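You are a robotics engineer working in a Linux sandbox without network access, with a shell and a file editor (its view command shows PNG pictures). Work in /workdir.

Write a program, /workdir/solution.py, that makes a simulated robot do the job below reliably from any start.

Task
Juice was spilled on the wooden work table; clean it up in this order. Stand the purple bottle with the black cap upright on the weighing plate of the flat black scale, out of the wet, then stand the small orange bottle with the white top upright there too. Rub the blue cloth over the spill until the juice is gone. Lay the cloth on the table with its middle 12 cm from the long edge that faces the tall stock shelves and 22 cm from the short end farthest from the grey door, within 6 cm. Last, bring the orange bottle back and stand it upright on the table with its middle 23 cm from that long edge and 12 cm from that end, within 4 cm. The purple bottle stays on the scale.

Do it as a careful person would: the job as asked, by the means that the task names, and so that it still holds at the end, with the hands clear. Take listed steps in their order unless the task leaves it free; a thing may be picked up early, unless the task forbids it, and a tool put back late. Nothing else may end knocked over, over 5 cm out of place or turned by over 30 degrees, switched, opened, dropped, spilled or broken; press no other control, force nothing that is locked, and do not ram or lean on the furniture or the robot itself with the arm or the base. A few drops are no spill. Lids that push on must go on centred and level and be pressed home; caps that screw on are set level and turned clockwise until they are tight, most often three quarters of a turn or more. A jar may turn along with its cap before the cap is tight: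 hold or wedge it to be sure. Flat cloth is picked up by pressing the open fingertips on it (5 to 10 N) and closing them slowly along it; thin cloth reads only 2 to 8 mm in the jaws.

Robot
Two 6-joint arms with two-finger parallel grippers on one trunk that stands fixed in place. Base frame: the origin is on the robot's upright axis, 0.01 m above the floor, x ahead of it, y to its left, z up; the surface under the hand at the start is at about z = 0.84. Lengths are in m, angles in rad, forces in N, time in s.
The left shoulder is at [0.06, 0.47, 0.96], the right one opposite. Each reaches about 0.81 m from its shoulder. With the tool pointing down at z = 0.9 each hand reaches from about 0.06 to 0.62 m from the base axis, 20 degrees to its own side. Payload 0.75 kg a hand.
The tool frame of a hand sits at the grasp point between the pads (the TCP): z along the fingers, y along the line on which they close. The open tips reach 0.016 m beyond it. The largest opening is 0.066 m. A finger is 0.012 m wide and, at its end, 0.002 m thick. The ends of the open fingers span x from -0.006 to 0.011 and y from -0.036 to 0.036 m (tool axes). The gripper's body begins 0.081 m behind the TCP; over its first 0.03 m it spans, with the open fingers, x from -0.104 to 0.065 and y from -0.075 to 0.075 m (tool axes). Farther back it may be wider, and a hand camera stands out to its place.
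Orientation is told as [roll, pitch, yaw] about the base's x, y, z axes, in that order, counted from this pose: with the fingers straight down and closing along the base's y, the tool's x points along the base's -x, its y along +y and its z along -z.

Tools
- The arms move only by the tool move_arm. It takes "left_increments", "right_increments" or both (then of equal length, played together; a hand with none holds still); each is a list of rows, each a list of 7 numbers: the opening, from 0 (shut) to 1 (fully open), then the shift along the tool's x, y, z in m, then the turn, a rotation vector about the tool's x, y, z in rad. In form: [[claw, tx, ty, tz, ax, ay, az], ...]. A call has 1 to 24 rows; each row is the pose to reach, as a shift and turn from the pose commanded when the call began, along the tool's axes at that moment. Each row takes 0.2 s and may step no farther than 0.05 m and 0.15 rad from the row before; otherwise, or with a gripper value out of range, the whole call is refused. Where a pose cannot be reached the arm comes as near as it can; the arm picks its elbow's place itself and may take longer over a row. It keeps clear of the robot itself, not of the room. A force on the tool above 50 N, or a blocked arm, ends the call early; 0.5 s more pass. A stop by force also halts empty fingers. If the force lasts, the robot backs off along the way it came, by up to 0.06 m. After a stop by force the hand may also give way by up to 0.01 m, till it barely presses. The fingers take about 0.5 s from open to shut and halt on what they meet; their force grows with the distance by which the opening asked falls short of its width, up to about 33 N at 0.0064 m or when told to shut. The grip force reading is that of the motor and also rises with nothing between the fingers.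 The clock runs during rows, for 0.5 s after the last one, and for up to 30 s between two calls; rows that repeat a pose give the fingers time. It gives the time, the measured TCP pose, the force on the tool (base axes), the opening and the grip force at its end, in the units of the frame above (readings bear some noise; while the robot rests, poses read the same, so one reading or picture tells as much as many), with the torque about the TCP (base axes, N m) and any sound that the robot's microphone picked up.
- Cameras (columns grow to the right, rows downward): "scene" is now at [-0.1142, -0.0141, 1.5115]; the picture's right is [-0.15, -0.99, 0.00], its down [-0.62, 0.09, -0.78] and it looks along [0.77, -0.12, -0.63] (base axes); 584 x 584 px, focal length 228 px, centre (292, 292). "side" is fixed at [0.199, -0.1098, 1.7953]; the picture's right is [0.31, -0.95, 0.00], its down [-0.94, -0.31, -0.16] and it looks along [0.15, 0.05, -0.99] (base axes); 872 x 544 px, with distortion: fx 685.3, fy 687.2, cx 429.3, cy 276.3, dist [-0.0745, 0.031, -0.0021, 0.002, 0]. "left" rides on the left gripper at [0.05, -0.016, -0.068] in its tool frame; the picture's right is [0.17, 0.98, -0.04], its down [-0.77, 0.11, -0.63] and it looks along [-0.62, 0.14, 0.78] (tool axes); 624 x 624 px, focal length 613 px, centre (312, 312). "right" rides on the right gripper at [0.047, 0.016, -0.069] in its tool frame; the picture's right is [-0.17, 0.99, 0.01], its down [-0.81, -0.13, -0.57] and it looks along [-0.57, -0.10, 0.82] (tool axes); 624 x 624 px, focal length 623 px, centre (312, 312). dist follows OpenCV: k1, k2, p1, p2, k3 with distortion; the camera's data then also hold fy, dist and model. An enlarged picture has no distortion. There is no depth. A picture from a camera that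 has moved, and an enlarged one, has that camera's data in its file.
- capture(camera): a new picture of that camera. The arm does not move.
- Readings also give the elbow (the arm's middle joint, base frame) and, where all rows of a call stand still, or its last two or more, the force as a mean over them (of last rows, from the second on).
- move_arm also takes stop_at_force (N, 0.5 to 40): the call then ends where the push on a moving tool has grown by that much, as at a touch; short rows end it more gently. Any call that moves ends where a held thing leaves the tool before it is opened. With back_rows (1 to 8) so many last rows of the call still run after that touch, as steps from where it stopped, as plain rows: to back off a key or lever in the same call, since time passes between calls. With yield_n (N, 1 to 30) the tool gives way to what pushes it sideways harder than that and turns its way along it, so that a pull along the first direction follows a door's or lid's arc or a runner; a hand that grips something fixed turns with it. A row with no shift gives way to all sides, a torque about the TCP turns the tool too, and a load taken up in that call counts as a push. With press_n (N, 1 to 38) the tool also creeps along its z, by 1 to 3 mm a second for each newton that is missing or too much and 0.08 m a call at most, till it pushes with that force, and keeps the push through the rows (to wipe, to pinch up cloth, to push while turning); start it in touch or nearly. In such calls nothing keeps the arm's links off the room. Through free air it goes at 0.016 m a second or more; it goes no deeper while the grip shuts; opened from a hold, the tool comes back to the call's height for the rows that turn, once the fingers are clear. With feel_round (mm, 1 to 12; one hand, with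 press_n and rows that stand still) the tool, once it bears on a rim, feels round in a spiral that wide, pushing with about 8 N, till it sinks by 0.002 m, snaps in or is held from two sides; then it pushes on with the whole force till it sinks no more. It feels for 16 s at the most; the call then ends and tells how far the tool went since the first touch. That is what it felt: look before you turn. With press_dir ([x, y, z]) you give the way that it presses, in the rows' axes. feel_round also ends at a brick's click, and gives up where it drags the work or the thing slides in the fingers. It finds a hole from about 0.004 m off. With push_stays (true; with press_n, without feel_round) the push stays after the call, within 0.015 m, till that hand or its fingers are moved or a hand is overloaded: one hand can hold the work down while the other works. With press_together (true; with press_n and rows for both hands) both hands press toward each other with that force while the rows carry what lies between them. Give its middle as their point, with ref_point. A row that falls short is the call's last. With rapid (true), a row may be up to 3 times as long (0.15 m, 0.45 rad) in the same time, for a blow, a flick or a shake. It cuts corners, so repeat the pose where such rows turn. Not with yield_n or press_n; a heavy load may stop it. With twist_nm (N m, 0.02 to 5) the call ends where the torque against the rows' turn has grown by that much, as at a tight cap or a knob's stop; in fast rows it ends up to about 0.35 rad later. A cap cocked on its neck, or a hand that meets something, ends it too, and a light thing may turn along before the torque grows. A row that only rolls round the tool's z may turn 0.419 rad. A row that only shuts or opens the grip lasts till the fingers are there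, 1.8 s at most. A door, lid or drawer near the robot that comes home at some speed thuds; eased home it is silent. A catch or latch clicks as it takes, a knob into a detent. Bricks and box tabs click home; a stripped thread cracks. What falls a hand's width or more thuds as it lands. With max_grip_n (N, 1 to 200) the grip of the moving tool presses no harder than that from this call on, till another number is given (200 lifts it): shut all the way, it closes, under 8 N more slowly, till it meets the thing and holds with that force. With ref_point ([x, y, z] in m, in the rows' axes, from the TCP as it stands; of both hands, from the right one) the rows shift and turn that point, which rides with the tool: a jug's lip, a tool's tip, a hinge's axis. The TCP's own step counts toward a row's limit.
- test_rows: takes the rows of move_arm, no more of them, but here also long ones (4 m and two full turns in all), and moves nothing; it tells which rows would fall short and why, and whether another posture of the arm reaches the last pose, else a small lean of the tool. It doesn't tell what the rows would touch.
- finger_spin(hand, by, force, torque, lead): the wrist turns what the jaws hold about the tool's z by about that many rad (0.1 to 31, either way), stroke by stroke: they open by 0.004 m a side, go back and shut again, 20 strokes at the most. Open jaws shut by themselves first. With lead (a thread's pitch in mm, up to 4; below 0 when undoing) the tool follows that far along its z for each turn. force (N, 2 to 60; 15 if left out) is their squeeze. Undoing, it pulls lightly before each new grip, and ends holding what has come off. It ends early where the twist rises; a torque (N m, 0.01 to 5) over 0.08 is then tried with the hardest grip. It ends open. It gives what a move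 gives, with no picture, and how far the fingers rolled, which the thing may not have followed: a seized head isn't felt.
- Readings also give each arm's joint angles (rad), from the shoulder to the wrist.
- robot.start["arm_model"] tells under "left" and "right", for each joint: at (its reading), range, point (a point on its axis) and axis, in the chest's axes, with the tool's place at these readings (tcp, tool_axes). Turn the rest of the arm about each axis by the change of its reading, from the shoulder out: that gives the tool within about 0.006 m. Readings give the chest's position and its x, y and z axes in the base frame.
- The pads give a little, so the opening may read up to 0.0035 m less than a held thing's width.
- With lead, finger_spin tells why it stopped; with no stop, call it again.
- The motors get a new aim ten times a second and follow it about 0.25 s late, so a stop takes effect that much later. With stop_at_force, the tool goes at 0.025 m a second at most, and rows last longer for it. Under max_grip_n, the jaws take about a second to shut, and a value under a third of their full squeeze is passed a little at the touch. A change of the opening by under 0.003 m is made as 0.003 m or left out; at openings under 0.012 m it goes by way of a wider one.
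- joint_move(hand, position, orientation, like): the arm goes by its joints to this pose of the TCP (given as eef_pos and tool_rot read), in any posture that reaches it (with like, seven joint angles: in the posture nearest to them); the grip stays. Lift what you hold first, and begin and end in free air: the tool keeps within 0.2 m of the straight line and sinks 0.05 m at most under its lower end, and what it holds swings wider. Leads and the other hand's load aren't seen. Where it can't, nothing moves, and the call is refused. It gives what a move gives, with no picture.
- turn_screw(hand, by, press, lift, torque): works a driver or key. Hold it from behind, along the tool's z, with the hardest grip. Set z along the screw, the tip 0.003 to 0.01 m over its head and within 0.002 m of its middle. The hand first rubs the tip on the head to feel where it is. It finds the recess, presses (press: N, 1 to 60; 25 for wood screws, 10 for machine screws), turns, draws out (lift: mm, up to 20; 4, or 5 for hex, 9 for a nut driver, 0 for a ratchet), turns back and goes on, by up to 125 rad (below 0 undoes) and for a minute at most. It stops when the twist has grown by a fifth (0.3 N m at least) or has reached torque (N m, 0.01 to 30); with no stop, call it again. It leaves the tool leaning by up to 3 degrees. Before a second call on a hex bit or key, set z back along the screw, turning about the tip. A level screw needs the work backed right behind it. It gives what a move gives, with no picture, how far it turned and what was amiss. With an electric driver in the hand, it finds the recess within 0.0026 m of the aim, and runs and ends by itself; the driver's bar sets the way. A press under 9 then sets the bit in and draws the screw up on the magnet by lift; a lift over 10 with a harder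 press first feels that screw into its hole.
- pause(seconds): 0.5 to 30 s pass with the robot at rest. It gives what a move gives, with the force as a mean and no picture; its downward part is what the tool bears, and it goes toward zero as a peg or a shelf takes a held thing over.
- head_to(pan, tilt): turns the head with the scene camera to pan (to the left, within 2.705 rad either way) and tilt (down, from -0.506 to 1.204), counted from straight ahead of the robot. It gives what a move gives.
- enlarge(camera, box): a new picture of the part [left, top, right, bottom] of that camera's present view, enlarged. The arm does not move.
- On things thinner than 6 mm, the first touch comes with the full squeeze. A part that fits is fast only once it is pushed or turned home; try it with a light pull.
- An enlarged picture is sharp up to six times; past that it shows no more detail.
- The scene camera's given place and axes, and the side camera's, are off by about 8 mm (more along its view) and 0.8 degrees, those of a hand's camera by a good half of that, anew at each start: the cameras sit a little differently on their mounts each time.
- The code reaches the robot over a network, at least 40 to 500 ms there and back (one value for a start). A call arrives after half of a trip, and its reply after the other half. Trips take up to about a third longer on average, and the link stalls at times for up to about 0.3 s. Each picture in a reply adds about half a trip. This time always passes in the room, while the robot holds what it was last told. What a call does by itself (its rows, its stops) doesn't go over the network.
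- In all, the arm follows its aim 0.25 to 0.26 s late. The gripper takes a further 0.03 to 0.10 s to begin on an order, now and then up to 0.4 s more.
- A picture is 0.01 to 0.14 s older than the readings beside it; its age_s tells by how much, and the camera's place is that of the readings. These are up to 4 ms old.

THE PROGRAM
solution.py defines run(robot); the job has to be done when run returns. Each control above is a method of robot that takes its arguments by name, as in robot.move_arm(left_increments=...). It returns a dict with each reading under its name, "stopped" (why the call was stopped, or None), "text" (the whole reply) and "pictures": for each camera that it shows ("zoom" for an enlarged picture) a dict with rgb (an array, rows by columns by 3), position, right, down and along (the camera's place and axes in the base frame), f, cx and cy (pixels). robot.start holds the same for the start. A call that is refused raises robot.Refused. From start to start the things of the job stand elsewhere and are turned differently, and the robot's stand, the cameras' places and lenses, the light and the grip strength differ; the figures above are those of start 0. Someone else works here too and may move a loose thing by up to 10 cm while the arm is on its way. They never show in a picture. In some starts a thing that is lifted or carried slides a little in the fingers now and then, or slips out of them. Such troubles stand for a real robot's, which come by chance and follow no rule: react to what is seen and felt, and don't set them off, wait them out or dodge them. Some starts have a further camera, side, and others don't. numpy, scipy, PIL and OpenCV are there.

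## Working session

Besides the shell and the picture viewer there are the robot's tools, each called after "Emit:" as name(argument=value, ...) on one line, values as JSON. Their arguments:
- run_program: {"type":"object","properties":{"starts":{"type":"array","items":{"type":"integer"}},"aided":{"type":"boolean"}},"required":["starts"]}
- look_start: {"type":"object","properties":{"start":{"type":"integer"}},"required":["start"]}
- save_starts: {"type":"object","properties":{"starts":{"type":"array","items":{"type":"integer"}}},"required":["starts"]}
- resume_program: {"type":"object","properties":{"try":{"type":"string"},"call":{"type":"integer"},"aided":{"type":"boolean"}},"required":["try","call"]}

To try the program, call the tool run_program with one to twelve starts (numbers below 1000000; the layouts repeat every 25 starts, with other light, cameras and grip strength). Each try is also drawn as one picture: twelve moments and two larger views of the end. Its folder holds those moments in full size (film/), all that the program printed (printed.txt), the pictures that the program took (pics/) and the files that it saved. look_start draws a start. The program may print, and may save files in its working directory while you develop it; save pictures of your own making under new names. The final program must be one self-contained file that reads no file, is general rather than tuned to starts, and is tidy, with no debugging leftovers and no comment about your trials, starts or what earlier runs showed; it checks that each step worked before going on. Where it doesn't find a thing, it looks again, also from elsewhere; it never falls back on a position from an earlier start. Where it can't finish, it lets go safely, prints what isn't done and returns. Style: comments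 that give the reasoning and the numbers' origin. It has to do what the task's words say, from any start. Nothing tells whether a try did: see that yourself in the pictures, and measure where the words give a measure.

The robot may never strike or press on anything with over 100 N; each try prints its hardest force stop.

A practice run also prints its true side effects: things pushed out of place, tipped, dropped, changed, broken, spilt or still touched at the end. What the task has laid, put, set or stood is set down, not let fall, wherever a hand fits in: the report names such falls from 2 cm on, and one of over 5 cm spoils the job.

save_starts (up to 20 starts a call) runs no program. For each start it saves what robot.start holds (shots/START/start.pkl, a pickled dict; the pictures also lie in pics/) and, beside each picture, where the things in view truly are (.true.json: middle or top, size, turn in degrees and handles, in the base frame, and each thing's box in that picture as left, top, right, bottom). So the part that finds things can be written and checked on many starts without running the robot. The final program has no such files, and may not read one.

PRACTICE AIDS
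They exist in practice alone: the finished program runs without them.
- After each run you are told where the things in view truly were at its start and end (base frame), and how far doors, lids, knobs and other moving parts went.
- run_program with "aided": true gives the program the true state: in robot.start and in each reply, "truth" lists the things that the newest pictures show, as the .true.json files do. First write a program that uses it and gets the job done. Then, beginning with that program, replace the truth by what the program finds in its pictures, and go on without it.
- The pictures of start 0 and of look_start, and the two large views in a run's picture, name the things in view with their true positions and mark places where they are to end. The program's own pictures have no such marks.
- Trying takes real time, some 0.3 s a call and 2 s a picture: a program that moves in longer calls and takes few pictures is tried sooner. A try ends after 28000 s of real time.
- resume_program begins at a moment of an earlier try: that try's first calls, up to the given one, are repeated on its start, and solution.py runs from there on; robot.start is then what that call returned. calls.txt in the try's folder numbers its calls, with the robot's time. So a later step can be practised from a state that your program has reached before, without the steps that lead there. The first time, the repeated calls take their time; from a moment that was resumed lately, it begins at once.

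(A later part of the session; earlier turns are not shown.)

```bash
cd /workdir; cat dev/c_job.py
```

```text
# --------------------------------------------------------------------------------------- the job

ATTEMPTS = 8
MOST_LEAN = 0.72  # beyond this the hand's body comes within 2 cm of the scale's top
CLEARANCE = 0.035  # under a carried bottle: room for the arm's sag and for a slide in the fingers
GOOD_MATCH = 0.5  # a bottle in plain view gives 0.7 to 0.85, as its cap hides some of the body
PINCHED = 0.0008  # shut on nothing the jaws read 0, on cloth 2 mm or more


class Job:
    def __init__(self, robot):
        self.robot = robot
        self.arms = {side: Arm(robot, side) for side in ("left", "right")}
        self.wood = {}  # by camera
        self.head = None  # the head camera's whole view
        self.table = None
        self.bottles = {}  # last sightings on the map, by colour
        self.spill = None

    # ------------------------------------------------------------------------------------ looking

    def look(self, camera, box=None):
        if box is None:
            picture = self.robot.capture(camera=camera)["pictures"][camera]
        else:
            picture = self.robot.enlarge(camera=camera, box=box)["pictures"]["zoom"]
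        view = View(camera, picture, self.wood.get(camera))
        self.wood[camera] = view.wood
        arm = self.arms.get(camera)
        if arm:
            view.tcp, view.tool = arm.tcp, arm.axes
            if arm.camera_error is not None:
                view.eye = view.eye - arm.axes @ arm.camera_error
        return view

    def look_at(self, *points):
        """The head's view, enlarged to a square that takes in these points."""
        pixels = self.head.project(np.array(points))
        side = int(min(np.ptp(pixels, axis=0).max(), self.head.size.min()))
        corner = np.clip((pixels.min(axis=0) + pixels.max(axis=0) - side) / 2, 0, self.head.size - side)
        left, top = map(int, corner)
        return self.look("scene", [left, top, left + side, top + side])

    def overview(self):
        return self.look_at([0.22, 0.45, MAP_Z], [0.22, -0.52, MAP_Z], [0.8, 0, MAP_Z])

    def close_up(self, point, radius):
        return self.look_at(point + [0, radius, 0], point - [0, radius, 0])

    def turn_head(self, pan):
        self.robot.head_to(pan=pan, tilt=0.87)  # looks at the table 0.45 ahead
        self.head = self.look("scene")

    def search(self, name, finder):
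        """Find a thing with the arms out of the way. Failing that, look again with the head turned
        to either side, and then with each hand's camera from over the table."""
        for arm in self.arms.values():
            arm.park()
        found = finder(self.overview())
        if found is None:
            for pan in (0.35, -0.35, 0.0):
                self.turn_head(pan)
                found = finder(self.overview()) if found is None else found
        for arm in self.arms.values():
            for spot in ([0.35, 0.1, MAP_Z], [0.55, 0.1, MAP_Z], [0.55, -0.2, MAP_Z], [0.35, -0.2, MAP_Z]):
                if found is None and self.table:
                    azimuth = arm.azimuth(np.array(spot))
                    arm.travel(arm.shoulder + 0.3 * heading(azimuth) + 0.2 * UP, tool_axes(azimuth, 0.1), 1)
                    found = finder(self.look(arm.side))
            arm.park()
        if found is None:
            raise Lost(f"the {name} is nowhere to be seen")
        return found

    def sight_closely(self, bottle, point):
        """The bottle that the head sees at this point, if any."""
        view = self.close_up(point, 0.1)
        return self.table.sight_bottle(bottle, view, view.project(point))

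    def find_bottle(self, bottle):
        def finder(view):
            if view.camera == "scene":
                self.table.find_scale(view)
            pixels = [pixel for pixel in view.patches(bottle, MAP_Z)
                      if self.table.holds(view.ground(pixel, MAP_Z + bottle.radius), 0.02)]
            for pixel in pixels[:3]:
                if view.camera == "scene":
                    seen = self.sight_closely(bottle, view.ground(pixel, MAP_Z + bottle.hold))
                else:
                    seen = self.table.sight_bottle(bottle, view, pixel)
                if seen.match > GOOD_MATCH:
                    return seen
            return None

        self.bottles[bottle.colour] = self.search(bottle.colour + " bottle", finder)
        return self.bottles[bottle.colour]

    def find_cloth(self):
        return self.search("cloth", self.table.find_cloth)

    def neighbour(self, bottle):
        """The other bottle, and points along it on the map."""
        other = ORANGE if bottle is PURPLE else PURPLE
        seen = self.bottles[other.colour]
        return other, seen.foot + np.linspace(0, other.height, 5)[:, None] * seen.axis

    def calibrate(self, arm):
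        """Find how the hand's camera sits from where it sees its own fingers, at two openings."""
        shots = []
        for claw in (0.4, 0.75):
            arm.go(arm.aim, claw=claw, dwell=2)
            shots.append((self.look(arm.side), arm.width))

        def model(error):
            return [(view, view.project(view.tcp + ((FINGER + [0, width / 2, 0]) * [1, side, 1] + error) @ view.tool.T),
                     view.colour["black"]) for view, width in shots for side in (-1, 1)]

        error, match = fit_outlines(model, [0, 0, 0], [0.005] * 3, (70, 35, 20, 10, 6, 4))
        if match > 0.35:  # about half of a wedge's outline runs inside the finger
            arm.camera_error = error

    # ------------------------------------------------------------------------------------ bottles

    def approach_azimuth(self, arm, bottle, foot):
        """From the shoulder, but turned aside as far as it takes to keep the open hand (0.06 to
        either side of the TCP, and behind it) 4 cm from the other bottle's axis."""
        _, points = self.neighbour(bottle)

        def room(aside):
            ahead, across, _ = ((points - foot) @ turned((arm.azimuth(foot) + aside) * UP)).T
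            gaps = np.hypot(np.maximum(abs(ahead + 0.07) - 0.082, 0), np.maximum(abs(across) - 0.06, 0))
            return min(gaps.min(), 0.04)

        return arm.azimuth(foot) + max((0, -0.2, 0.2, -0.4, 0.4, -0.7, 0.7, -1, 1), key=room)

    def home_in(self, arm, bottle, on_map, stations):
        """Bring the open hand to two (offset from the foot, axes) stations in turn, and fit the
        bottle to the hand camera's pictures there. Returns the sighting and the last view."""
        seen = on_map._replace(foot=arm.from_map(on_map.foot))
        (offset, axes), (near_offset, near_axes) = stations
        arm.travel(seen.foot + offset, axes, 1)
        if arm.camera_error is None:
            self.calibrate(arm)
            arm.go(arm.aim, claw=1, dwell=1)
        far = self.look(arm.side)
        first = fit_bottle(bottle, [far], slide_onto(bottle, far, seen, 0.06), (0.03, 0.03, 0.015), 0.02, 0.06)
        if first.match < GOOD_MATCH:
            raise Setback(f"the {bottle.colour} bottle isn't where it was")
        # The pair of sightings is only a landmark if the bottle is still where the map has it.
        check = self.close_up(on_map.foot + bottle.hold * on_map.axis, 0.1)
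        again = fit_bottle(bottle, [check], on_map, (0.003, 0.003, 0.0005), 0.01, 0.0001, (5,))
        if again.match < 0.3 * on_map.match:
            raise Setback(f"the {bottle.colour} bottle has been moved")

        arm.go(first.foot + near_offset, near_axes, step=0.03, dwell=1)
        near = self.look(arm.side)
        seen = fit_bottle(bottle, [far, near], first, (0.01, 0.01, 0.01), 0.02, 0.05, (40, 20, 10, 5))
        if seen.match < GOOD_MATCH or length(seen.foot - first.foot) > 0.02:
            raise Setback(f"the {bottle.colour} bottle has been moved")
        arm.landmarks.append((again.foot, seen.foot - again.foot))
        return seen, near

    def close_on(self, arm, bottle, seen, earlier, hold, axes):
        """Put the open hand round the bottle, hold above its foot; centre it on a last look, and grip."""
        arm.go(seen.foot + hold * seen.axis - 0.02 * axes[:, 2], axes, step=0.02)
        arm.go(seen.foot + hold * seen.axis, step=0.01, dwell=1)
        last = fit_bottle(bottle, [earlier, self.look(arm.side)], seen, (0.005,) * 3, 0.02, 0.04, (50, 25, 12, 5))
        if last.match < 0.3:
            raise Setback(f"the {bottle.colour} bottle isn't between the fingers")
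        arm.trim(last.foot + hold * last.axis)
        arm.go(arm.aim, claw=0, max_grip_n=20)  # over ten times its weight, and gentle on plastic
        if not 0.5 * bottle.radius < arm.width < 2.4 * bottle.radius:
            raise Setback(f"the fingers missed the {bottle.colour} bottle")
        return last

    def check_hold(self, arm, bottle, hold):
        """Look how the bottle sits in the hand now. hold is its last sighting, in the tool's axes
        and from the TCP. It can have slid down as far as the fingers are long."""
        if arm.width < 0.5 * bottle.radius:
            raise Setback(f"the {bottle.colour} bottle slipped out")
        view = self.look(arm.side)
        seen = best_of(fit_bottle(bottle, [view], hold._replace(foot=arm.tcp + arm.axes @ hold.foot - slide * UP,
                                                                axis=arm.axes @ hold.axis),
                                  (0.004, 0.004, 0.008), 0.06, 0.0001, (50, 25, 12, 5))
                       for slide in np.arange(0, 0.045, 0.01))
        if seen.match < 0.35:
            return hold
        return seen._replace(foot=(seen.foot - arm.tcp) @ arm.axes, axis=seen.axis @ arm.axes)

    def carry(self, arm, bottle, seen, goal):
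        """Take the gripped bottle to goal() and stand it there. It goes low, in legs of 0.1, with a
        look at the hold and at the scale before each, since either may have shifted."""
        hold = seen._replace(foot=(seen.foot - arm.tcp) @ arm.axes, axis=seen.axis @ arm.axes)
        other, other_points = self.neighbour(bottle)
        arm.go(arm.aim + (CLEARANCE + 0.01) * UP, step=0.015)  # going up, the arm stays 1 cm short
        for _ in range(12):
            hold = self.check_hold(arm, bottle, hold)
            if goal()[2] > MAP_Z:
                self.table.find_scale(self.overview())
            target = arm.from_map(goal())
            foot = arm.aim + arm.aim_axes @ hold.foot
            way = (target - foot) * FLAT
            if length(way) < 0.01:
                break
            part = 1 / np.ceil(length(way) / 0.11)
            track = foot - target + goal() + np.linspace(0, part, 12)[:, None] * way
            floor = self.table.support(track, bottle.radius + 0.03).max()
            if length((track[:, None] - other_points) * FLAT).min() < bottle.radius + other.radius + 0.02:
                floor = other_points[:, 2].max() + other.radius * (np.ptp(other_points[:, 2]) < 0.05)
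            climb = (floor - goal()[2] + target[2] + CLEARANCE - foot[2]) * UP
            if climb[2] > 0.005:
                arm.go(arm.aim + climb + 0.01 * UP, step=0.015)
            turn = self.approach_azimuth(arm, bottle, goal()) - bearing(np.cross(arm.aim_axes[:, 1], UP))
            axes = turned(part * turn * UP) @ arm.aim_axes
            arm.go(foot + part * way + climb - axes @ hold.foot, axes, step=0.014)
        else:
            raise Setback(f"the {bottle.colour} bottle's place keeps changing")
        self.set_down(arm, bottle, hold, target)

    def set_down(self, arm, bottle, hold, target):
        """Lower the bottle, plumb, till it rests; open, and leave upward and back."""
        axes = arm.aim_axes
        tilt = swing(axes @ hold.axis, UP)
        if length(tilt) > 0.1:  # less is within the fit's error, and a bottle rights itself from 0.3
            axes = turned(tilt) @ axes
        tcp = target - axes @ hold.foot
        arm.go(tcp + 0.012 * UP, axes, step=0.01)
        arm.trim(tcp * FLAT + arm.tcp * UP)
        if arm.touch_down(4) > tcp[2] + 0.004:  # friction may have passed for the table
            arm.touch_down(8)
        arm.go(arm.aim + 0.003 * UP)
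        arm.work_fingers(1, 4)
        arm.go(target + (bottle.height + 0.07) * UP - 0.04 * np.cross(axes[:, 1], UP), step=0.025)

    def relay_spot(self):
        """A dry, free spot that both arms reach: up to 5 cm of room counts first, then reach."""
        view = self.overview()
        free = self.table.bare(view)
        spill = self.table.find_spill(view)
        room = ndimage.distance_transform_edt(free) * CELL
        if spill is not None:  # the fingers may pass over the juice, so it needs less room
            room = np.minimum(room, ndimage.distance_transform_edt(~spill) * CELL + 0.012)
        room = np.minimum(room, length(MAP - self.table.place(BOTTLE_PLACE)) - 0.02)
        stretch = np.max([length((MAP - arm.shoulder) * FLAT) for arm in self.arms.values()], axis=0)
        score = np.minimum(room, 0.05) - 0.1 * stretch - np.maximum(stretch - 0.68, 0)
        return MAP.reshape(-1, 3)[score.argmax()]

    def move_bottle(self, bottle, on_map, goal):
        """Take an upright bottle to goal(), or, if no arm reaches both ends, to where the other
        arm can take over. Tells whether it went the whole way."""
        def lean(arm):
            return max(arm.lean_for(arm.from_map(foot) + bottle.hold * UP, bottle.lean,
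                                    self.approach_azimuth(arm, bottle, foot)) for foot in (on_map.foot, goal()))

        whole_way = min(map(lean, self.arms.values())) <= MOST_LEAN
        if not whole_way:
            goal = self.relay_spot().copy
        arm = min(self.arms.values(), key=lean)
        if lean(arm) > 1:
            raise Setback(f"the {bottle.colour} bottle is out of reach")
        azimuth = self.approach_azimuth(arm, bottle, on_map.foot)
        stations = []
        for back, up in bottle.stations:
            offset = up * UP - back * heading(azimuth)
            least = arm.lean_for(arm.from_map(on_map.foot) + offset - 0.04 * UP, bottle.lean, azimuth)
            stations.append((offset, tool_axes(azimuth, least)))
        seen, view = self.home_in(arm, bottle, on_map, stations)
        # The lean has to stay as it is from grip to release, or the bottle would tilt with it.
        axes = tool_axes(azimuth, lean(arm))
        if arm.aim[2] > seen.foot[2] + bottle.height:  # come down over the cap, which is narrower
            arm.go(seen.foot + (bottle.height + 0.025) * UP, axes, step=0.02)
        self.carry(arm, bottle, self.close_on(arm, bottle, seen, view, bottle.hold, axes), goal)
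        return whole_way

    def stand(self, bottle, goal, good, set_down=False):
        """See to it that the bottle has been set down, and stands upright, where good(foot) holds."""
        for _ in range(ATTEMPTS):
            seen = self.find_bottle(bottle)
            upright = seen.axis[2] > 0.9
            if upright and set_down and good(seen.foot):
                return
            set_down = False
            with self.mending():
                if upright:
                    set_down = self.move_bottle(bottle, seen, goal)
                else:
                    raise Lost("lying")
        raise Lost(f"the {bottle.colour} bottle could not be stood in its place")

    # -------------------------------------------------------------------------------------- cloth

    def spot_on_cloth(self, arm, cloth):
        """Where this arm sets its fingers on the cloth: near the middle, or as much nearer to its
        shoulder as reach demands, and well inside the hem."""
        depth = ndimage.distance_transform_edt(cloth) * CELL
        spots = MAP[depth >= min(0.035, 0.8 * depth.max())]
        stretch = length((spots - arm.shoulder) * FLAT)
        return spots[np.argmin(length(spots - MAP[cloth].mean(axis=0)) + 3 * np.maximum(stretch - 0.64, 0))]

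    def land_on_cloth(self, arm, spot, axes, claw, force):
        """Set the fingertips on the spot, after a look that the cloth is still there."""
        tcp = arm.from_map(spot) - TIP * axes[:, 2]
        if arm.parked:
            arm.travel(tcp + 0.045 * UP, axes, claw)
        else:
            arm.go(tcp + 0.04 * UP, axes)
        arm.go(tcp + 0.014 * UP, claw=claw, step=0.01)
        if claw >= 0.5 and self.look(arm.side).share("blue", arm.from_map(spot) + lathe([(0, 0.012)])) < 0.25:
            raise Setback("the cloth has been moved")
        return arm.touch_down(force)

    def slide_cloth(self, cloth, middle):
        """Press two fingertips on the cloth and slide it till its middle is here."""
        shift = middle - MAP[cloth].mean(axis=0)

        def lean(arm):
            spot = arm.from_map(self.spot_on_cloth(arm, cloth))
            return max(arm.lean_for(spot), arm.lean_for(spot + shift))

        arm = min(self.arms.values(), key=lean)
        if lean(arm) > 1:
            raise Setback("the cloth is out of reach")
        spot = self.spot_on_cloth(arm, cloth)
        self.land_on_cloth(arm, spot, tool_axes(arm.azimuth(spot), lean(arm)), 0.5, 4)
        arm.go(arm.aim + shift, step=0.008, press_n=3)
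        arm.go(arm.aim + 0.05 * UP)

    def pinch_cloth(self, arm, cloth):
        """Pinch up the cloth's middle. Both tips have to bear on it, but the hand may be rolled by
        0.1 against its reading. Rolled hard to one side, the open hand touches down higher than the
        nearly shut one, by the tips' travel times the true roll: both sides together give it."""
        spot = self.spot_on_cloth(arm, cloth)
        azimuth = arm.azimuth(spot)
        level = tool_axes(azimuth, arm.lean_for(arm.from_map(spot)))
        roll = 0
        for side in (1, -1):
            axes = turned(0.17 * side * heading(azimuth)) @ level
            wide, narrow = (self.land_on_cloth(arm, spot, axes, claw, 5) for claw in (1, 0.2))
            roll += arm.axes[2, 1] / 2 - side * (wide - narrow) / (0.8 * FULL_OPENING)
        axes = turned(np.clip(roll, -0.15, 0.15) * heading(azimuth)) @ level
        for _ in range(2):
            self.land_on_cloth(arm, spot, axes, 1, 8)
            try:
                arm.work_fingers(0, 21, press_n=8, max_grip_n=200)
            except Setback:  # a fold that springs from between the tips stops the call
                arm.work_fingers(0, 7, press_n=8)
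            arm.go(arm.aim + 0.025 * UP, step=0.015)
            if arm.width > PINCHED:
                return
        raise Setback("the fingers didn't catch the cloth")

    def draw_cloth(self, arm, spot):
        """Take the pinched cloth to the spot, so low that its skirt stays spread on the table."""
        spot = arm.from_map(spot)
        axes = tool_axes(arm.azimuth(spot), arm.lean_for(spot + 0.05 * heading(arm.azimuth(spot)) - 0.03 * UP))
        tcp = spot - TIP * axes[:, 2] + 0.022 * UP
        arm.go(arm.aim * FLAT + (tcp[2] + 0.005) * UP)
        arm.go(tcp, axes, step=0.015, dwell=1)
        if arm.width < PINCHED:
            raise Setback("the cloth slipped out")

    def rub(self, arm, crosswise):
        """Rub to and fro over the whole spill, in strokes 15 mm apart: the width of the fingertips
        with the cloth under them. The tips stay 3 cm from the table's edges."""
        measures = self.table.measure(MAP[self.spill])
        low, high = np.maximum(measures.min(axis=0) - 0.005, 0.03), measures.max(axis=0) + 0.005
        count = int((high - low)[1 - crosswise] / 0.015) + 1
        corners = np.array([((k + end) % 2, (k + 0.5) / count) for k in range(count) for end in (0, 1)])
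        middle = self.table.place((low + high) / 2)
        track = [middle, *map(self.table.place, low + (high - low) * corners[:, ::-1 if crosswise else 1]), middle]
        shifts = np.concatenate([np.linspace(a, b, int(length(b - a) / 0.012) + 2)[1:]
                                 for a, b in zip(track, track[1:])]) - middle
        start = arm.aim * FLAT
        for first in range(0, len(shifts), 24):  # each call sets out from the height then reached
            arm.play([(start + shift + arm.aim * UP, arm.aim_axes, 0) for shift in shifts[first:first + 24]], press_n=4)
            if arm.width < PINCHED:
                raise Setback("the cloth slipped out")

    def film(self):
        """How the wood where the spill was differs from that round it, in patches 2 cm across."""
        view = self.close_up(MAP[self.spill].mean(axis=0), 0.15)
        kernel = disc(0.01 / CELL)
        odd = cv2.filter2D(self.table.oddness(view), -1, kernel / kernel.sum())
        return odd[cv2.dilate(self.spill.astype(np.uint8), kernel) > 0]

    def wipe(self):
        """Rub the spill till it is gone, and leave the cloth about at its place. The cloth soaks up
        the puddle at once, but a faint film takes about two passes."""
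        if self.spill is None:
            self.spill = self.search("spill", self.table.find_spill)
        middle, place = MAP[self.spill].mean(axis=0), self.table.place(CLOTH_PLACE)
        arm = min(self.arms.values(), key=lambda arm: length(middle - arm.shoulder) + length(place - arm.shoulder))
        # Beside the spill on the arm's side, neither the hand nor its shadow is in the head's way.
        side, end = self.table.measure(middle)
        aside = self.table.place([max(side - np.sign(arm.shoulder[1]) * 0.18, 0.07), max(end, 0.1)])
        before = None
        for _ in range(ATTEMPTS):
            with self.mending():
                if arm.claw > 0:
                    cloth = self.find_cloth()
                    centre = MAP[cloth].mean(axis=0)
                    if arm.lean_for(arm.from_map(centre)) > 0.5:  # too flat a hand to pinch with
                        self.slide_cloth(cloth, (centre + 2 * middle) / 3)
                        continue
                    self.pinch_cloth(arm, cloth)
                self.draw_cloth(arm, middle)
                arm.touch_down(4)
                for crosswise in (0, 1, 0):
                    self.rub(arm, crosswise)
                self.draw_cloth(arm, aside)
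                film = self.film()
                # Clean wood stays under 4 units. A mark that more rubbing doesn't change is grain.
                if length(film).max() < 4 or (before is not None and length(film - before).max() < 1.5):
                    break
                before = film
        else:
            raise Lost("the juice could not be wiped up")
        with self.mending():
            self.draw_cloth(arm, place)
            arm.touch_down(4)
            arm.work_fingers(0.9, 10, press_n=3)  # opening against the table smooths the fold out
            arm.go(arm.aim + 0.05 * UP, step=0.015)

    def lay_cloth(self):
        """Shift the cloth till its middle is within 2.5 cm (of the 6 allowed) of its place."""
        place = self.table.place(CLOTH_PLACE)
        for attempt in range(ATTEMPTS):
            cloth = self.find_cloth()
            if length(MAP[cloth].mean(axis=0) - place) < (0.025 if attempt < 2 else 0.04):
                return
            with self.mending():
                self.slide_cloth(cloth, place)
        raise Lost("the cloth could not be laid in its place")

    # -------------------------------------------------------------------------------------- steps

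    @contextmanager
    def mending(self):
        """After a setback, free the hands; the caller then looks and tries again."""
        try:
            yield
        except (Setback, self.robot.Refused) as setback:
            print(f"Trying again: {setback}")
            self.free_hands()

    def free_hands(self):
        for arm in self.arms.values():
            for _ in range(3):
                with suppress(Setback, self.robot.Refused):
                    arm.let_go()
                    arm.park()
                    break

    def weighed(self, foot):
        """Whether a bottle with this foot stands wholly on the weighing plate."""
        return np.all(abs((foot - self.table.on_plate()) @ self.table.scale_axes.T) < PLATE_HALF - 0.02)

    def survey(self):
        self.free_hands()
        self.turn_head(0.0)
        self.table = self.search("table's corner", Table.find)
        self.search("scale", self.table.find_scale)
        self.find_bottle(ORANGE)

    # The bottles take opposite corners of the plate, 8 cm apart, the small one nearer to the hands.
    def clear_purple(self, set_down=False):
        self.stand(PURPLE, lambda: self.table.on_plate(0.03, -0.025), self.weighed, set_down)

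    def clear_orange(self):
        self.stand(ORANGE, lambda: self.table.on_plate(-0.036, 0.02), self.weighed)

    def return_orange(self, set_down=False):
        place = self.table.place(BOTTLE_PLACE)
        self.stand(ORANGE, place.copy, lambda foot: length(foot - place) < 0.02, set_down)

    def check_all(self):
        """Things may have been moved meanwhile: look at each again, and put right what isn't."""
        self.clear_purple(set_down=True)
        self.lay_cloth()
        self.return_orange(set_down=True)


def run(robot):
    job = Job(robot)
    steps = [("finding the things", job.survey),
             ("the purple bottle onto the scale", job.clear_purple),
             ("the orange bottle onto the scale", job.clear_orange),
             ("wiping up the juice", job.wipe),
             ("the cloth to its place", job.lay_cloth),
             ("the orange bottle back onto the table", job.return_orange),
             ("the last check", job.check_all)]
    for number, (_, step) in enumerate(steps):
        try:
            step()
        except (Lost, Setback, robot.Refused) as reason:
            job.free_hands()
            print(f"Stopped: {reason}. Not done: {', '.join(name for name, _ in steps[number:])}.")
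            return
    print("The job is done.")
```

Emit:
run_program(starts=[0,3], aided=true)

```text
start 0: the program ran to its end; ended at 133 s after 125 calls; force stops 0; side effects: none; picture: runs/010_start0/film.png
truly, at the start (base frame, m): talc bottle middle [0.333, -0.033, 0.898], turned 146.0 degrees; table scale pan top [0.441, -0.231, 0.858], turned -176.0 degrees; guest shampoo bottle middle [0.49, 0.207, 0.877], turned -144.0 degrees; blue cleaning cloth middle [0.574, 0.022, 0.841], its own corners [[0.646, 0.103, 0.841], [0.499, 0.093, 0.841], [0.505, -0.054, 0.841], [0.652, -0.044, 0.841]], 100% lying open; work table top [1.224, 0.285, 0.84], turned -174.0 degrees; talc cap middle [0.333, -0.033, 0.95], turned 146.0 degrees; table scale tare button middle [0.379, -0.131, 0.859], slid to -0.0 (shut 0.0, open 0.002); guest shampoo flip top middle [0.489, 0.208, 0.919], turned to -0.0 degrees (shut 0.0, open 150.0); table scale middle [0.44, -0.213, 0.849], turned -176.0 degrees
truly, at the end (base frame, m): talc bottle middle [0.467, -0.257, 0.916], turned 116.0 degrees; table scale pan top [0.441, -0.231, 0.858], turned -176.0 degrees; guest shampoo bottle middle [0.401, -0.213, 0.895], turned 149.0 degrees; blue cleaning cloth middle [0.574, 0.022, 0.841], its own corners [[0.646, 0.103, 0.841], [0.499, 0.093, 0.841], [0.505, -0.054, 0.841], [0.652, -0.044, 0.841]], 100% lying open; work table top [1.224, 0.285, 0.84], turned -174.0 degrees; talc cap middle [0.467, -0.257, 0.968], turned 116.0 degrees; guest shampoo flip top middle [0.402, -0.212, 0.937], turned to -0.0 degrees (shut 0.0, open 150.0); table scale middle [0.44, -0.213, 0.849], turned -176.0 degrees; table scale tare button middle [0.379, -0.131, 0.859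], slid to -0.0 (shut 0.0, open 0.002)
truly, parts that move: table scale tare button slides from 0 (shut) to 2 (open) mm: -0 at the start, -0 to -0 on the way, -0 at the end; guest shampoo flip top turns from 0 (shut) to 150 (open) degrees: -0 at the start, -0 to -0 on the way, -0 at the end; water softener tap turns from 0 (shut) to 90 (open) degrees: 0 at the start, 0 to 0 on the way, 0 at the end
Stopped: lying. Not done: the orange bottle onto the scale, wiping up the juice, the cloth to its place, the orange bottle back onto the table, the last check.

start 3: the program ran to its end; ended at 297 s after 215 calls; force stops 0; side effects: none; picture: runs/010_start3/film.png
truly, at the start (base frame, m): talc bottle middle [0.306, 0.005, 0.914], turned -107.0 degrees; table scale pan top [0.404, -0.22, 0.874], turned 178.0 degrees; guest shampoo bottle middle [0.36, 0.28, 0.893], turned 155.0 degrees; blue cleaning cloth middle [0.546, 0.03, 0.857], its own corners [[0.623, 0.105, 0.857], [0.476, 0.106, 0.857], [0.471, -0.041, 0.857], [0.619, -0.042, 0.857]], 100% lying open; work table top [1.214, 0.244, 0.856], turned -179.0 degrees; talc cap middle [0.306, 0.005, 0.966], turned -107.0 degrees; table scale tare button middle [0.353, -0.114, 0.875], slid to -0.0 (shut 0.0, open 0.002); guest shampoo flip top middle [0.36, 0.282, 0.935], turned to -0.0 degrees (shut 0.0, open 150.0); table scale middle [0.404, -0.202, 0.865], turned 178.0 degrees
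truly, at the end (base frame, m): talc bottle middle [0.424, -0.253, 0.932], turned -138.0 degrees; table scale pan top [0.404, -0.22, 0.874], turned 178.0 degrees; guest shampoo bottle middle [0.39, 0.145, 0.893], turned 125.0 degrees; blue cleaning cloth middle [0.479, 0.239, 0.861], its own corners [[0.554, 0.298, 0.857], [0.421, 0.302, 0.877], [0.399, 0.217, 0.857], [0.528, 0.155, 0.857]], 85% lying open; work table top [1.214, 0.244, 0.856], turned -179.0 degrees; talc cap middle [0.424, -0.253, 0.984], turned -138.0 degrees; guest shampoo flip top middle [0.391, 0.146, 0.935], turned to -0.0 degrees (shut 0.0, open 150.0); table scale middle [0.404, -0.202, 0.865], turned 178.0 degrees; table scale tare button middle [0.353, -0.114, 0.875], slid to -0.0 (shut 0.0, open 0.002)
truly, parts that move: table scale tare button slides from 0 (shut) to 2 (open) mm: -0 at the start, -0 to -0 on the way, -0 at the end; guest shampoo flip top turns from 0 (shut) to 150 (open) degrees: -0 at the start, -0 to -0 on the way, -0 at the end; water softener tap turns from 0 (shut) to 90 (open) degrees: 0 at the start, 0 to 0 on the way, 0 at the end; plasters drawer slides from 0 (shut) to 272 (open) mm: 0 at the start, 0 to 0 on the way, 0 at the end
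The job is done.
```

```bash
cd /workdir; grep -v ' \.' runs/010_start0/out.txt; echo; grep -v ' \.' runs/010_start3/out.txt
```

```text
   8.9 best_of upright 0.76 lying 0.74
   8.9 find_bottle orange foot[0.477 0.187 0.85 ] axis[-0.    0.01  1.  ] wrist[ 0. -0.  0.] m=0.76 meas[0.144 0.203] plate[ 0.429 -0.073] P[0.333 -0.033 0.840]/0 O[0.490 0.207 0.840]/0 C[0.574 0.022]/1.0
   8.9 best_of upright 0.82 lying 0.63
   8.9 find_bottle purple foot[ 0.329 -0.048  0.85 ] axis[-0.01  0.02  1.  ] wrist[ 0. -0. -0.] m=0.82 meas[0.363 0.031] plate[0.204 0.091] P[0.333 -0.033 0.840]/0 O[0.490 0.207 0.840]/0 C[0.574 0.022]/1.0
  19.5 calibrate [0.004 0.002 0.001]
  21.4 fit_bottle right foot[ 0.339 -0.041  0.841] axis[-0.01  0.02  1.  ] wrist[ 0.02 -0.03 -0.01] m=0.79
  21.4 fit_bottle scene foot[ 0.329 -0.048  0.85 ] axis[-0.01  0.02  1.  ] wrist[ 0. -0. -0.] m=0.82
  23.2 fit_bottle right foot[ 0.337 -0.038  0.842] axis[-0.01  0.01  1.  ] wrist[ 0.02 -0.03 -0.05] m=0.80
  27.4 fit_bottle right foot[ 0.336 -0.037  0.84 ] axis[-0.01  0.01  1.  ] wrist[ 0.01 -0.03 -0.04] m=0.71
  30.5 check_hold foot[ 0.002 -0.     0.056] axis[-0.09  0.01 -1.  ] wrist[ 0.01 -0.03 -0.04] m=0.60 kept=False base[ 0.334 -0.042  0.862] P[0.333 -0.036 0.860]/3 O[0.490 0.207 0.840]/0 C[0.574 0.022]/1.0
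  33.3 check_hold foot[ 0.003 -0.001  0.056] axis[-0.09  0.01 -1.  ] wrist[ 0.01 -0.03 -0.04] m=0.62 kept=False base[ 0.378 -0.112  0.871] P[0.377 -0.107 0.869]/2 O[0.490 0.207 0.840]/0 C[0.574 0.022]/1.0
  35.8 check_hold foot[ 0.002 -0.     0.056] axis[-0.09  0.01 -1.  ] wrist[ 0.01 -0.03 -0.04] m=0.53 kept=False base[ 0.424 -0.18   0.873] P[0.424 -0.176 0.872]/2 O[0.490 0.207 0.840]/0 C[0.574 0.022]/1.0
  38.6 check_hold foot[ 0.002 -0.001  0.056] axis[-0.09  0.01 -1.  ] wrist[ 0.01 -0.03 -0.04] m=0.60 kept=False base[ 0.467 -0.26   0.873] P[0.467 -0.257 0.872]/2 O[0.490 0.207 0.840]/0 C[0.574 0.022]/1.0
  52.6 best_of upright 0.78 lying 0.56
  52.6 find_bottle purple foot[ 0.464 -0.269  0.868] axis[-0.02  0.02  1.  ] wrist[0. 0. 0.] m=0.78 meas[0.597 0.143] plate[-0.026 -0.031] P[0.467 -0.257 0.858]/0 O[0.490 0.207 0.840]/0 C[0.574 0.022]/1.0
  52.6 best_of upright 0.76 lying 0.74
  52.6 find_bottle orange foot[0.477 0.187 0.85 ] axis[0.   0.01 1.  ] wrist[ 0. -0.  0.] m=0.76 meas[0.144 0.203] plate[ 0.429 -0.072] P[0.467 -0.257 0.858]/0 O[0.490 0.207 0.840]/0 C[0.574 0.022]/1.0
  52.6 relay_spot [0.342 0.    0.85 ] [0.317 0.049]
  62.1 calibrate [ 0.003 -0.001 -0.002]
  63.6 fit_bottle left foot[0.489 0.197 0.844] axis[-0.    0.01  1.  ] wrist[ 0.05  0.   -0.  ] m=0.81
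  63.6 fit_bottle scene foot[0.477 0.187 0.85 ] axis[0.01 0.02 1.  ] wrist[ 0. -0.  0.] m=0.77
  65.5 fit_bottle left foot[0.489 0.202 0.842] axis[ 0. -0.  1.] wrist[ 0.04  0.02 -0.03] m=0.79
  68.4 fit_bottle left foot[0.488 0.203 0.841] axis[ 0.01 -0.    1.  ] wrist[ 0.04  0.03 -0.04] m=0.68
  72.9 check_hold foot[ 0.011 -0.001  0.028] axis[-0.31  0.01 -0.95] wrist[ 0.04  0.03 -0.04] m=0.61 kept=False base[0.486 0.203 0.866] P[0.467 -0.257 0.858]/0 O[0.487 0.207 0.864]/2 C[0.574 0.022]/1.0
  75.2 check_hold foot[ 0.011 -0.001  0.028] axis[-0.31  0.01 -0.95] wrist[ 0.04  0.03 -0.04] m=0.56 kept=False base[0.445 0.141 0.862] P[0.467 -0.257 0.858]/0 O[0.446 0.147 0.861]/1 C[0.574 0.022]/1.0
  77.5 check_hold foot[ 0.011 -0.001  0.028] axis[-0.31  0.01 -0.95] wrist[ 0.04  0.03 -0.04] m=0.62 kept=False base[0.398 0.081 0.869] P[0.467 -0.257 0.858]/0 O[0.399 0.088 0.869]/1 C[0.574 0.022]/1.0
  79.8 check_hold foot[ 0.011 -0.001  0.028] axis[-0.3   0.01 -0.95] wrist[ 0.04  0.03 -0.04] m=0.58 kept=False base[0.353 0.02  0.868] P[0.467 -0.257 0.858]/0 O[0.355 0.027 0.868]/1 C[0.574 0.022]/1.0
  94.3 best_of upright 0.74 lying 0.59
  94.3 find_bottle orange foot[0.351 0.006 0.85 ] axis[-0.    0.01  1.  ] wrist[ 0. -0.  0.] m=0.74 meas[0.312 0.058] plate[0.256 0.066] P[0.467 -0.257 0.858]/0 O[0.358 0.021 0.840]/0 C[0.574 0.022]/1.0
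  99.6 fit_bottle right foot[0.362 0.015 0.839] axis[0.   0.02 1.  ] wrist[ 0.02 -0.03 -0.02] m=0.79
  99.6 fit_bottle scene foot[0.351 0.006 0.85 ] axis[0.   0.01 1.  ] wrist[ 0. -0.  0.] m=0.74
 101.5 fit_bottle right foot[0.361 0.017 0.839] axis[0.01 0.01 1.  ] wrist[ 0.01 -0.04 -0.02] m=0.81
 104.4 fit_bottle right foot[0.361 0.018 0.838] axis[0.01 0.   1.  ] wrist[ 0.   -0.03 -0.02] m=0.78
 109.0 check_hold foot[0.011 0.    0.028] axis[-0.31  0.   -0.95] wrist[ 0.   -0.03 -0.02] m=0.62 kept=False base[0.359 0.014 0.858] P[0.467 -0.257 0.858]/0 O[0.358 0.019 0.857]/3 C[0.574 0.022]/1.0
 111.6 check_hold foot[0.012 0.    0.028] axis[-0.31  0.   -0.95] wrist[ 0.   -0.03 -0.02] m=0.64 kept=False base[ 0.371 -0.06   0.852] P[0.467 -0.257 0.858]/0 O[0.369 -0.056 0.852]/2 C[0.574 0.022]/1.0
 115.2 check_hold foot[ 0.012 -0.     0.028] axis[-0.32  0.01 -0.95] wrist[ 0.   -0.03 -0.02] m=0.61 kept=False base[ 0.384 -0.138  0.874] P[0.467 -0.257 0.858]/0 O[0.382 -0.133 0.874]/2 C[0.574 0.022]/1.0
 117.8 check_hold foot[ 0.013 -0.     0.031] axis[-0.29  0.01 -0.96] wrist[ 0.   -0.03 -0.02] m=0.64 kept=False base[ 0.394 -0.219  0.874] P[0.467 -0.257 0.858]/0 O[0.393 -0.214 0.873]/1 C[0.574 0.022]/1.0
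 132.1 best_of upright 0.76 lying 0.78
 132.1 find_bottle orange foot[ 0.382 -0.219  0.884] axis[ 0.92 -0.39 -0.06] wrist[0. 0. 0.] m=0.78 meas[0.539 0.067] plate[0.03  0.048] P[0.467 -0.257 0.858]/0 O[0.401 -0.213 0.858]/0 C[0.574 0.022]/1.0
 132.1 PRINT Stopped: lying. Not done: the orange bottle onto the scale, wiping up the juice, the cloth to its place, the orange bottle back onto the table, the last check.

   8.4 best_of upright 0.82 lying 0.69
   8.4 find_bottle orange foot[0.376 0.285 0.85 ] axis[ 0.01 -0.    1.  ] wrist[-0.  0.  0.] m=0.82 meas[0.091 0.098] plate[0.508 0.064] P[0.306 0.005 0.856]/0 O[0.360 0.280 0.856]/0 C[0.546 0.030]/1.0
   8.4 best_of upright 0.83 lying 0.58
   8.4 find_bottle purple foot[0.319 0.003 0.85 ] axis[-0.01 -0.01  1.  ] wrist[-0.  0. -0.] m=0.83 meas[0.371 0.038] plate[0.224 0.104] P[0.306 0.005 0.856]/0 O[0.360 0.280 0.856]/0 C[0.546 0.030]/1.0
  19.3 calibrate [ 0.006 -0.001 -0.008]
  20.8 fit_bottle right foot[0.314 0.004 0.857] axis[-0.01 -0.01  1.  ] wrist[ 0.   -0.03  0.01] m=0.78
  20.8 fit_bottle scene foot[0.319 0.003 0.85 ] axis[-0.01 -0.01  1.  ] wrist[-0.  0. -0.] m=0.85
  22.6 fit_bottle right foot[0.309 0.004 0.857] axis[-0.   -0.01  1.  ] wrist[-0.01 -0.03 -0.03] m=0.76
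  26.6 fit_bottle right foot[0.308 0.004 0.855] axis[ 0.01 -0.    1.  ] wrist[-0.01 -0.02 -0.04] m=0.68
  29.7 check_hold foot[0.004 0.001 0.058] axis[-0.07 -0.01 -1.  ] wrist[-0.01 -0.02 -0.04] m=0.61 kept=False base[0.307 0.001 0.882] P[0.306 0.003 0.885]/2 O[0.360 0.280 0.856]/0 C[0.546 0.030]/1.0
  33.7 check_hold foot[0.003 0.    0.058] axis[-0.07 -0.   -1.  ] wrist[-0.01 -0.02 -0.04] m=0.56 kept=False base[ 0.345 -0.081  0.887] P[0.344 -0.079 0.889]/2 O[0.360 0.280 0.856]/0 C[0.546 0.030]/1.0
  36.4 check_hold foot[0.004 0.001 0.057] axis[-0.09 -0.02 -1.  ] wrist[-0.01 -0.02 -0.04] m=0.50 kept=False base[ 0.384 -0.164  0.892] P[0.384 -0.163 0.893]/2 O[0.360 0.280 0.856]/0 C[0.546 0.030]/1.0
  39.3 check_hold foot[0.004 0.001 0.057] axis[-0.09 -0.02 -1.  ] wrist[-0.01 -0.02 -0.04] m=0.59 kept=False base[ 0.423 -0.252  0.892] P[0.423 -0.251 0.892]/2 O[0.360 0.280 0.856]/0 C[0.546 0.030]/1.0
  52.8 best_of upright 0.75 lying 0.56
  52.8 find_bottle purple foot[ 0.435 -0.26   0.868] axis[-0.01 -0.01  1.  ] wrist[-0.  0. -0.] m=0.75 meas[0.636 0.152] plate[-0.031 -0.028] P[0.424 -0.253 0.874]/0 O[0.360 0.280 0.856]/0 C[0.546 0.030]/1.0
  52.8 best_of upright 0.81 lying 0.73
  52.8 find_bottle orange foot[0.376 0.285 0.85 ] axis[ 0.02 -0.    1.  ] wrist[-0.  0.  0.] m=0.81 meas[0.091 0.098] plate[0.508 0.065] P[0.424 -0.253 0.874]/0 O[0.360 0.280 0.856]/0 C[0.546 0.030]/1.0
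  52.8 relay_spot [0.332 0.    0.85 ] [0.374 0.051]
  62.4 calibrate [ 0.007 -0.003 -0.002]
  63.8 fit_bottle left foot[0.361 0.278 0.856] axis[ 0.01 -0.02  1.  ] wrist[ 0.1  -0.01 -0.04] m=0.77
  63.8 fit_bottle scene foot[0.376 0.285 0.85 ] axis[ 0.01 -0.    1.  ] wrist[-0.  0.  0.] m=0.82
  65.6 fit_bottle left foot[0.358 0.27  0.857] axis[0.01 0.01 1.  ] wrist[ 0.14 -0.02  0.01] m=0.76
  68.5 fit_bottle left foot[0.358 0.274 0.856] axis[0.01 0.   1.  ] wrist[ 0.11  0.   -0.03] m=0.66
  73.4 check_hold foot[ 0.009 -0.002  0.028] axis[-0.3   0.03 -0.95] wrist[ 0.11  0.   -0.03] m=0.58 kept=False base[0.356 0.273 0.891] P[0.424 -0.253 0.874]/0 O[0.356 0.278 0.890]/2 C[0.546 0.030]/1.0
  75.9 check_hold foot[ 0.009 -0.002  0.029] axis[-0.3   0.04 -0.95] wrist[ 0.11  0.   -0.03] m=0.55 kept=False base[0.342 0.181 0.885] P[0.424 -0.253 0.874]/0 O[0.343 0.189 0.884]/1 C[0.546 0.030]/1.0
  78.5 check_hold foot[ 0.009 -0.003  0.029] axis[-0.31  0.04 -0.95] wrist[ 0.11  0.   -0.03] m=0.58 kept=False base[0.329 0.085 0.885] P[0.424 -0.253 0.874]/0 O[0.331 0.094 0.885]/1 C[0.546 0.030]/1.0
  81.0 check_hold foot[ 0.009 -0.002  0.029] axis[-0.3   0.03 -0.95] wrist[ 0.11  0.   -0.03] m=0.49 kept=False base[ 0.313 -0.009  0.883] P[0.424 -0.253 0.874]/0 O[0.316 0.001 0.884]/1 C[0.546 0.030]/1.0
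  95.5 best_of upright 0.81 lying 0.62
  95.5 find_bottle orange foot[ 0.33  -0.006  0.85 ] axis[ 0.01 -0.01  1.  ] wrist[-0.  0. -0.] m=0.81 meas[0.38  0.049] plate[0.215 0.094] P[0.424 -0.253 0.874]/0 O[0.319 -0.004 0.856]/0 C[0.546 0.030]/1.0
 101.0 fit_bottle right foot[ 0.323 -0.007  0.857] axis[ 0.01 -0.01  1.  ] wrist[ 0.   -0.03 -0.01] m=0.82
 101.0 fit_bottle scene foot[ 0.33  -0.006  0.85 ] axis[ 0.01 -0.01  1.  ] wrist[-0.  0. -0.] m=0.81
 102.9 fit_bottle right foot[ 0.32  -0.007  0.857] axis[ 0.02 -0.02  1.  ] wrist[-0.01 -0.02  0.02] m=0.85
 106.0 fit_bottle right foot[ 0.32  -0.004  0.853] axis[ 0.03 -0.02  1.  ] wrist[-0.03 -0.01  0.  ] m=0.87
 110.6 check_hold foot[0.011 0.001 0.027] axis[-0.3  -0.02 -0.95] wrist[-0.03 -0.01  0.  ] m=0.61 kept=False base[ 0.32  -0.008  0.878] P[0.424 -0.253 0.874]/0 O[0.320 -0.006 0.877]/2 C[0.546 0.030]/1.0
 113.7 check_hold foot[0.012 0.001 0.027] axis[-0.31 -0.02 -0.95] wrist[-0.03 -0.01  0.  ] m=0.55 kept=False base[ 0.339 -0.104  0.89 ] P[0.424 -0.253 0.874]/0 O[0.338 -0.102 0.890]/2 C[0.546 0.030]/1.0
 117.0 check_hold foot[0.012 0.    0.027] axis[-0.31 -0.01 -0.95] wrist[-0.03 -0.01  0.  ] m=0.63 kept=False base[ 0.359 -0.205  0.896] P[0.424 -0.253 0.874]/0 O[0.358 -0.203 0.895]/2 C[0.546 0.030]/1.0
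 131.1 best_of upright 0.82 lying 0.71
 131.1 find_bottle orange foot[ 0.369 -0.208  0.868] axis[-0.02 -0.    1.  ] wrist[0. 0. 0.] m=0.82 meas[0.583 0.086] plate[0.015 0.042] P[0.424 -0.253 0.874]/0 O[0.358 -0.203 0.874]/0 C[0.546 0.030]/1.0
 131.1 find_cloth [0.351 0.285] area 235 P[0.424 -0.253 0.874]/0 O[0.358 -0.203 0.874]/0 C[0.546 0.030]/1.0
 139.2 share 1.00
 143.1 land_on_cloth z=0.8786 exp=0.8568 roll=0.169/0.169 lean=0.38 claw=1
 148.9 land_on_cloth z=0.8770 exp=0.8568 roll=0.169/0.168 lean=0.38 claw=0.2
 151.4 share 1.00
 153.9 land_on_cloth z=0.8775 exp=0.8568 roll=-0.169/-0.171 lean=0.38 claw=1
 159.8 land_on_cloth z=0.8696 exp=0.8568 roll=-0.169/-0.172 lean=0.38 claw=0.2
 162.4 share 1.00
 166.3 land_on_cloth z=0.8752 exp=0.8568 roll=0.117/0.115 lean=0.36 claw=1
 175.6 pinch_cloth w=0.002 P[0.424 -0.253 0.874]/0 O[0.358 -0.203 0.874]/0 C[0.535 0.036]/0.72
 231.2 film 2.1 P[0.424 -0.253 0.874]/0 O[0.358 -0.203 0.874]/0 C[0.389 0.241]/0.72
 253.6 find_cloth [0.143 0.23 ] area 163 P[0.424 -0.253 0.874]/0 O[0.358 -0.203 0.874]/0 C[0.479 0.239]/0.85
 253.6 best_of upright 0.83 lying 0.76
 253.6 find_bottle orange foot[ 0.369 -0.208  0.868] axis[-0.02 -0.    1.  ] wrist[0. 0. 0.] m=0.83 meas[0.583 0.086] plate[0.015 0.042] P[0.424 -0.253 0.874]/0 O[0.358 -0.203 0.874]/0 C[0.479 0.239]/0.85
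 258.3 fit_bottle right foot[ 0.356 -0.207  0.878] axis[-0.02 -0.    1.  ] wrist[-0.02 -0.   -0.03] m=0.81
 258.3 fit_bottle scene foot[ 0.369 -0.208  0.868] axis[-0.03 -0.01  1.  ] wrist[-0.  0. -0.] m=0.35
 260.3 fit_bottle right foot[ 0.36  -0.206  0.875] axis[-0.02 -0.01  1.  ] wrist[-0.02 -0.01 -0.03] m=0.80
 263.2 fit_bottle right foot[ 0.363 -0.205  0.874] axis[-0.03 -0.01  1.  ] wrist[-0.03 -0.02 -0.05] m=0.73
 267.9 check_hold foot[0.015 0.    0.02 ] axis[-0.67 -0.04 -0.75] wrist[-0.03 -0.02 -0.05] m=0.67 kept=False base[ 0.361 -0.208  0.908] P[0.424 -0.253 0.874]/0 O[0.359 -0.206 0.907]/1 C[0.479 0.239]/0.85
 270.4 check_hold foot[0.016 0.001 0.019] axis[-0.68 -0.04 -0.73] wrist[-0.03 -0.02 -0.05] m=0.65 kept=False base[ 0.369 -0.122  0.904] P[0.424 -0.253 0.874]/0 O[0.367 -0.120 0.903]/0 C[0.479 0.239]/0.85
 273.5 check_hold foot[ 0.016 -0.001  0.026] axis[-0.59  0.02 -0.81] wrist[-0.03 -0.02 -0.05] m=0.70 kept=False base[ 0.38  -0.034  0.897] P[0.424 -0.253 0.874]/0 O[0.375 -0.032 0.897]/2 C[0.479 0.239]/0.85
 275.9 check_hold foot[ 0.016 -0.     0.026] axis[-0.59  0.02 -0.81] wrist[-0.03 -0.02 -0.05] m=0.69 kept=False base[0.385 0.053 0.882] P[0.424 -0.253 0.874]/0 O[0.381 0.054 0.883]/2 C[0.479 0.239]/0.85
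 278.4 check_hold foot[ 0.016 -0.     0.026] axis[-0.6   0.02 -0.8 ] wrist[-0.03 -0.02 -0.05] m=0.65 kept=False base[0.391 0.14  0.879] P[0.424 -0.253 0.874]/0 O[0.388 0.140 0.880]/2 C[0.479 0.239]/0.85
 293.6 best_of upright 0.81 lying 0.67
 293.6 find_bottle orange foot[0.405 0.146 0.85 ] axis[ 0.   -0.01  1.  ] wrist[-0.  0.  0.] m=0.81 meas[0.23  0.125] plate[0.371 0.029] P[0.424 -0.253 0.874]/0 O[0.390 0.145 0.856]/0 C[0.479 0.239]/0.85
 293.6 best_of upright 0.75 lying 0.55
 293.6 find_bottle purple foot[ 0.436 -0.26   0.868] axis[-0.01 -0.01  1.  ] wrist[-0.  0. -0.] m=0.75 meas[0.636 0.152] plate[-0.031 -0.028] P[0.424 -0.253 0.874]/0 O[0.390 0.145 0.856]/0 C[0.479 0.239]/0.85
 293.6 find_cloth [0.142 0.23 ] area 159 P[0.424 -0.253 0.874]/0 O[0.390 0.145 0.856]/0 C[0.479 0.239]/0.85
 293.6 best_of upright 0.81 lying 0.65
 293.6 find_bottle orange foot[0.405 0.146 0.85 ] axis[ 0.   -0.01  1.  ] wrist[-0.  0.  0.] m=0.81 meas[0.23  0.125] plate[0.371 0.029] P[0.424 -0.253 0.874]/0 O[0.390 0.145 0.856]/0 C[0.479 0.239]/0.85
 293.6 PRINT The job is done.
```

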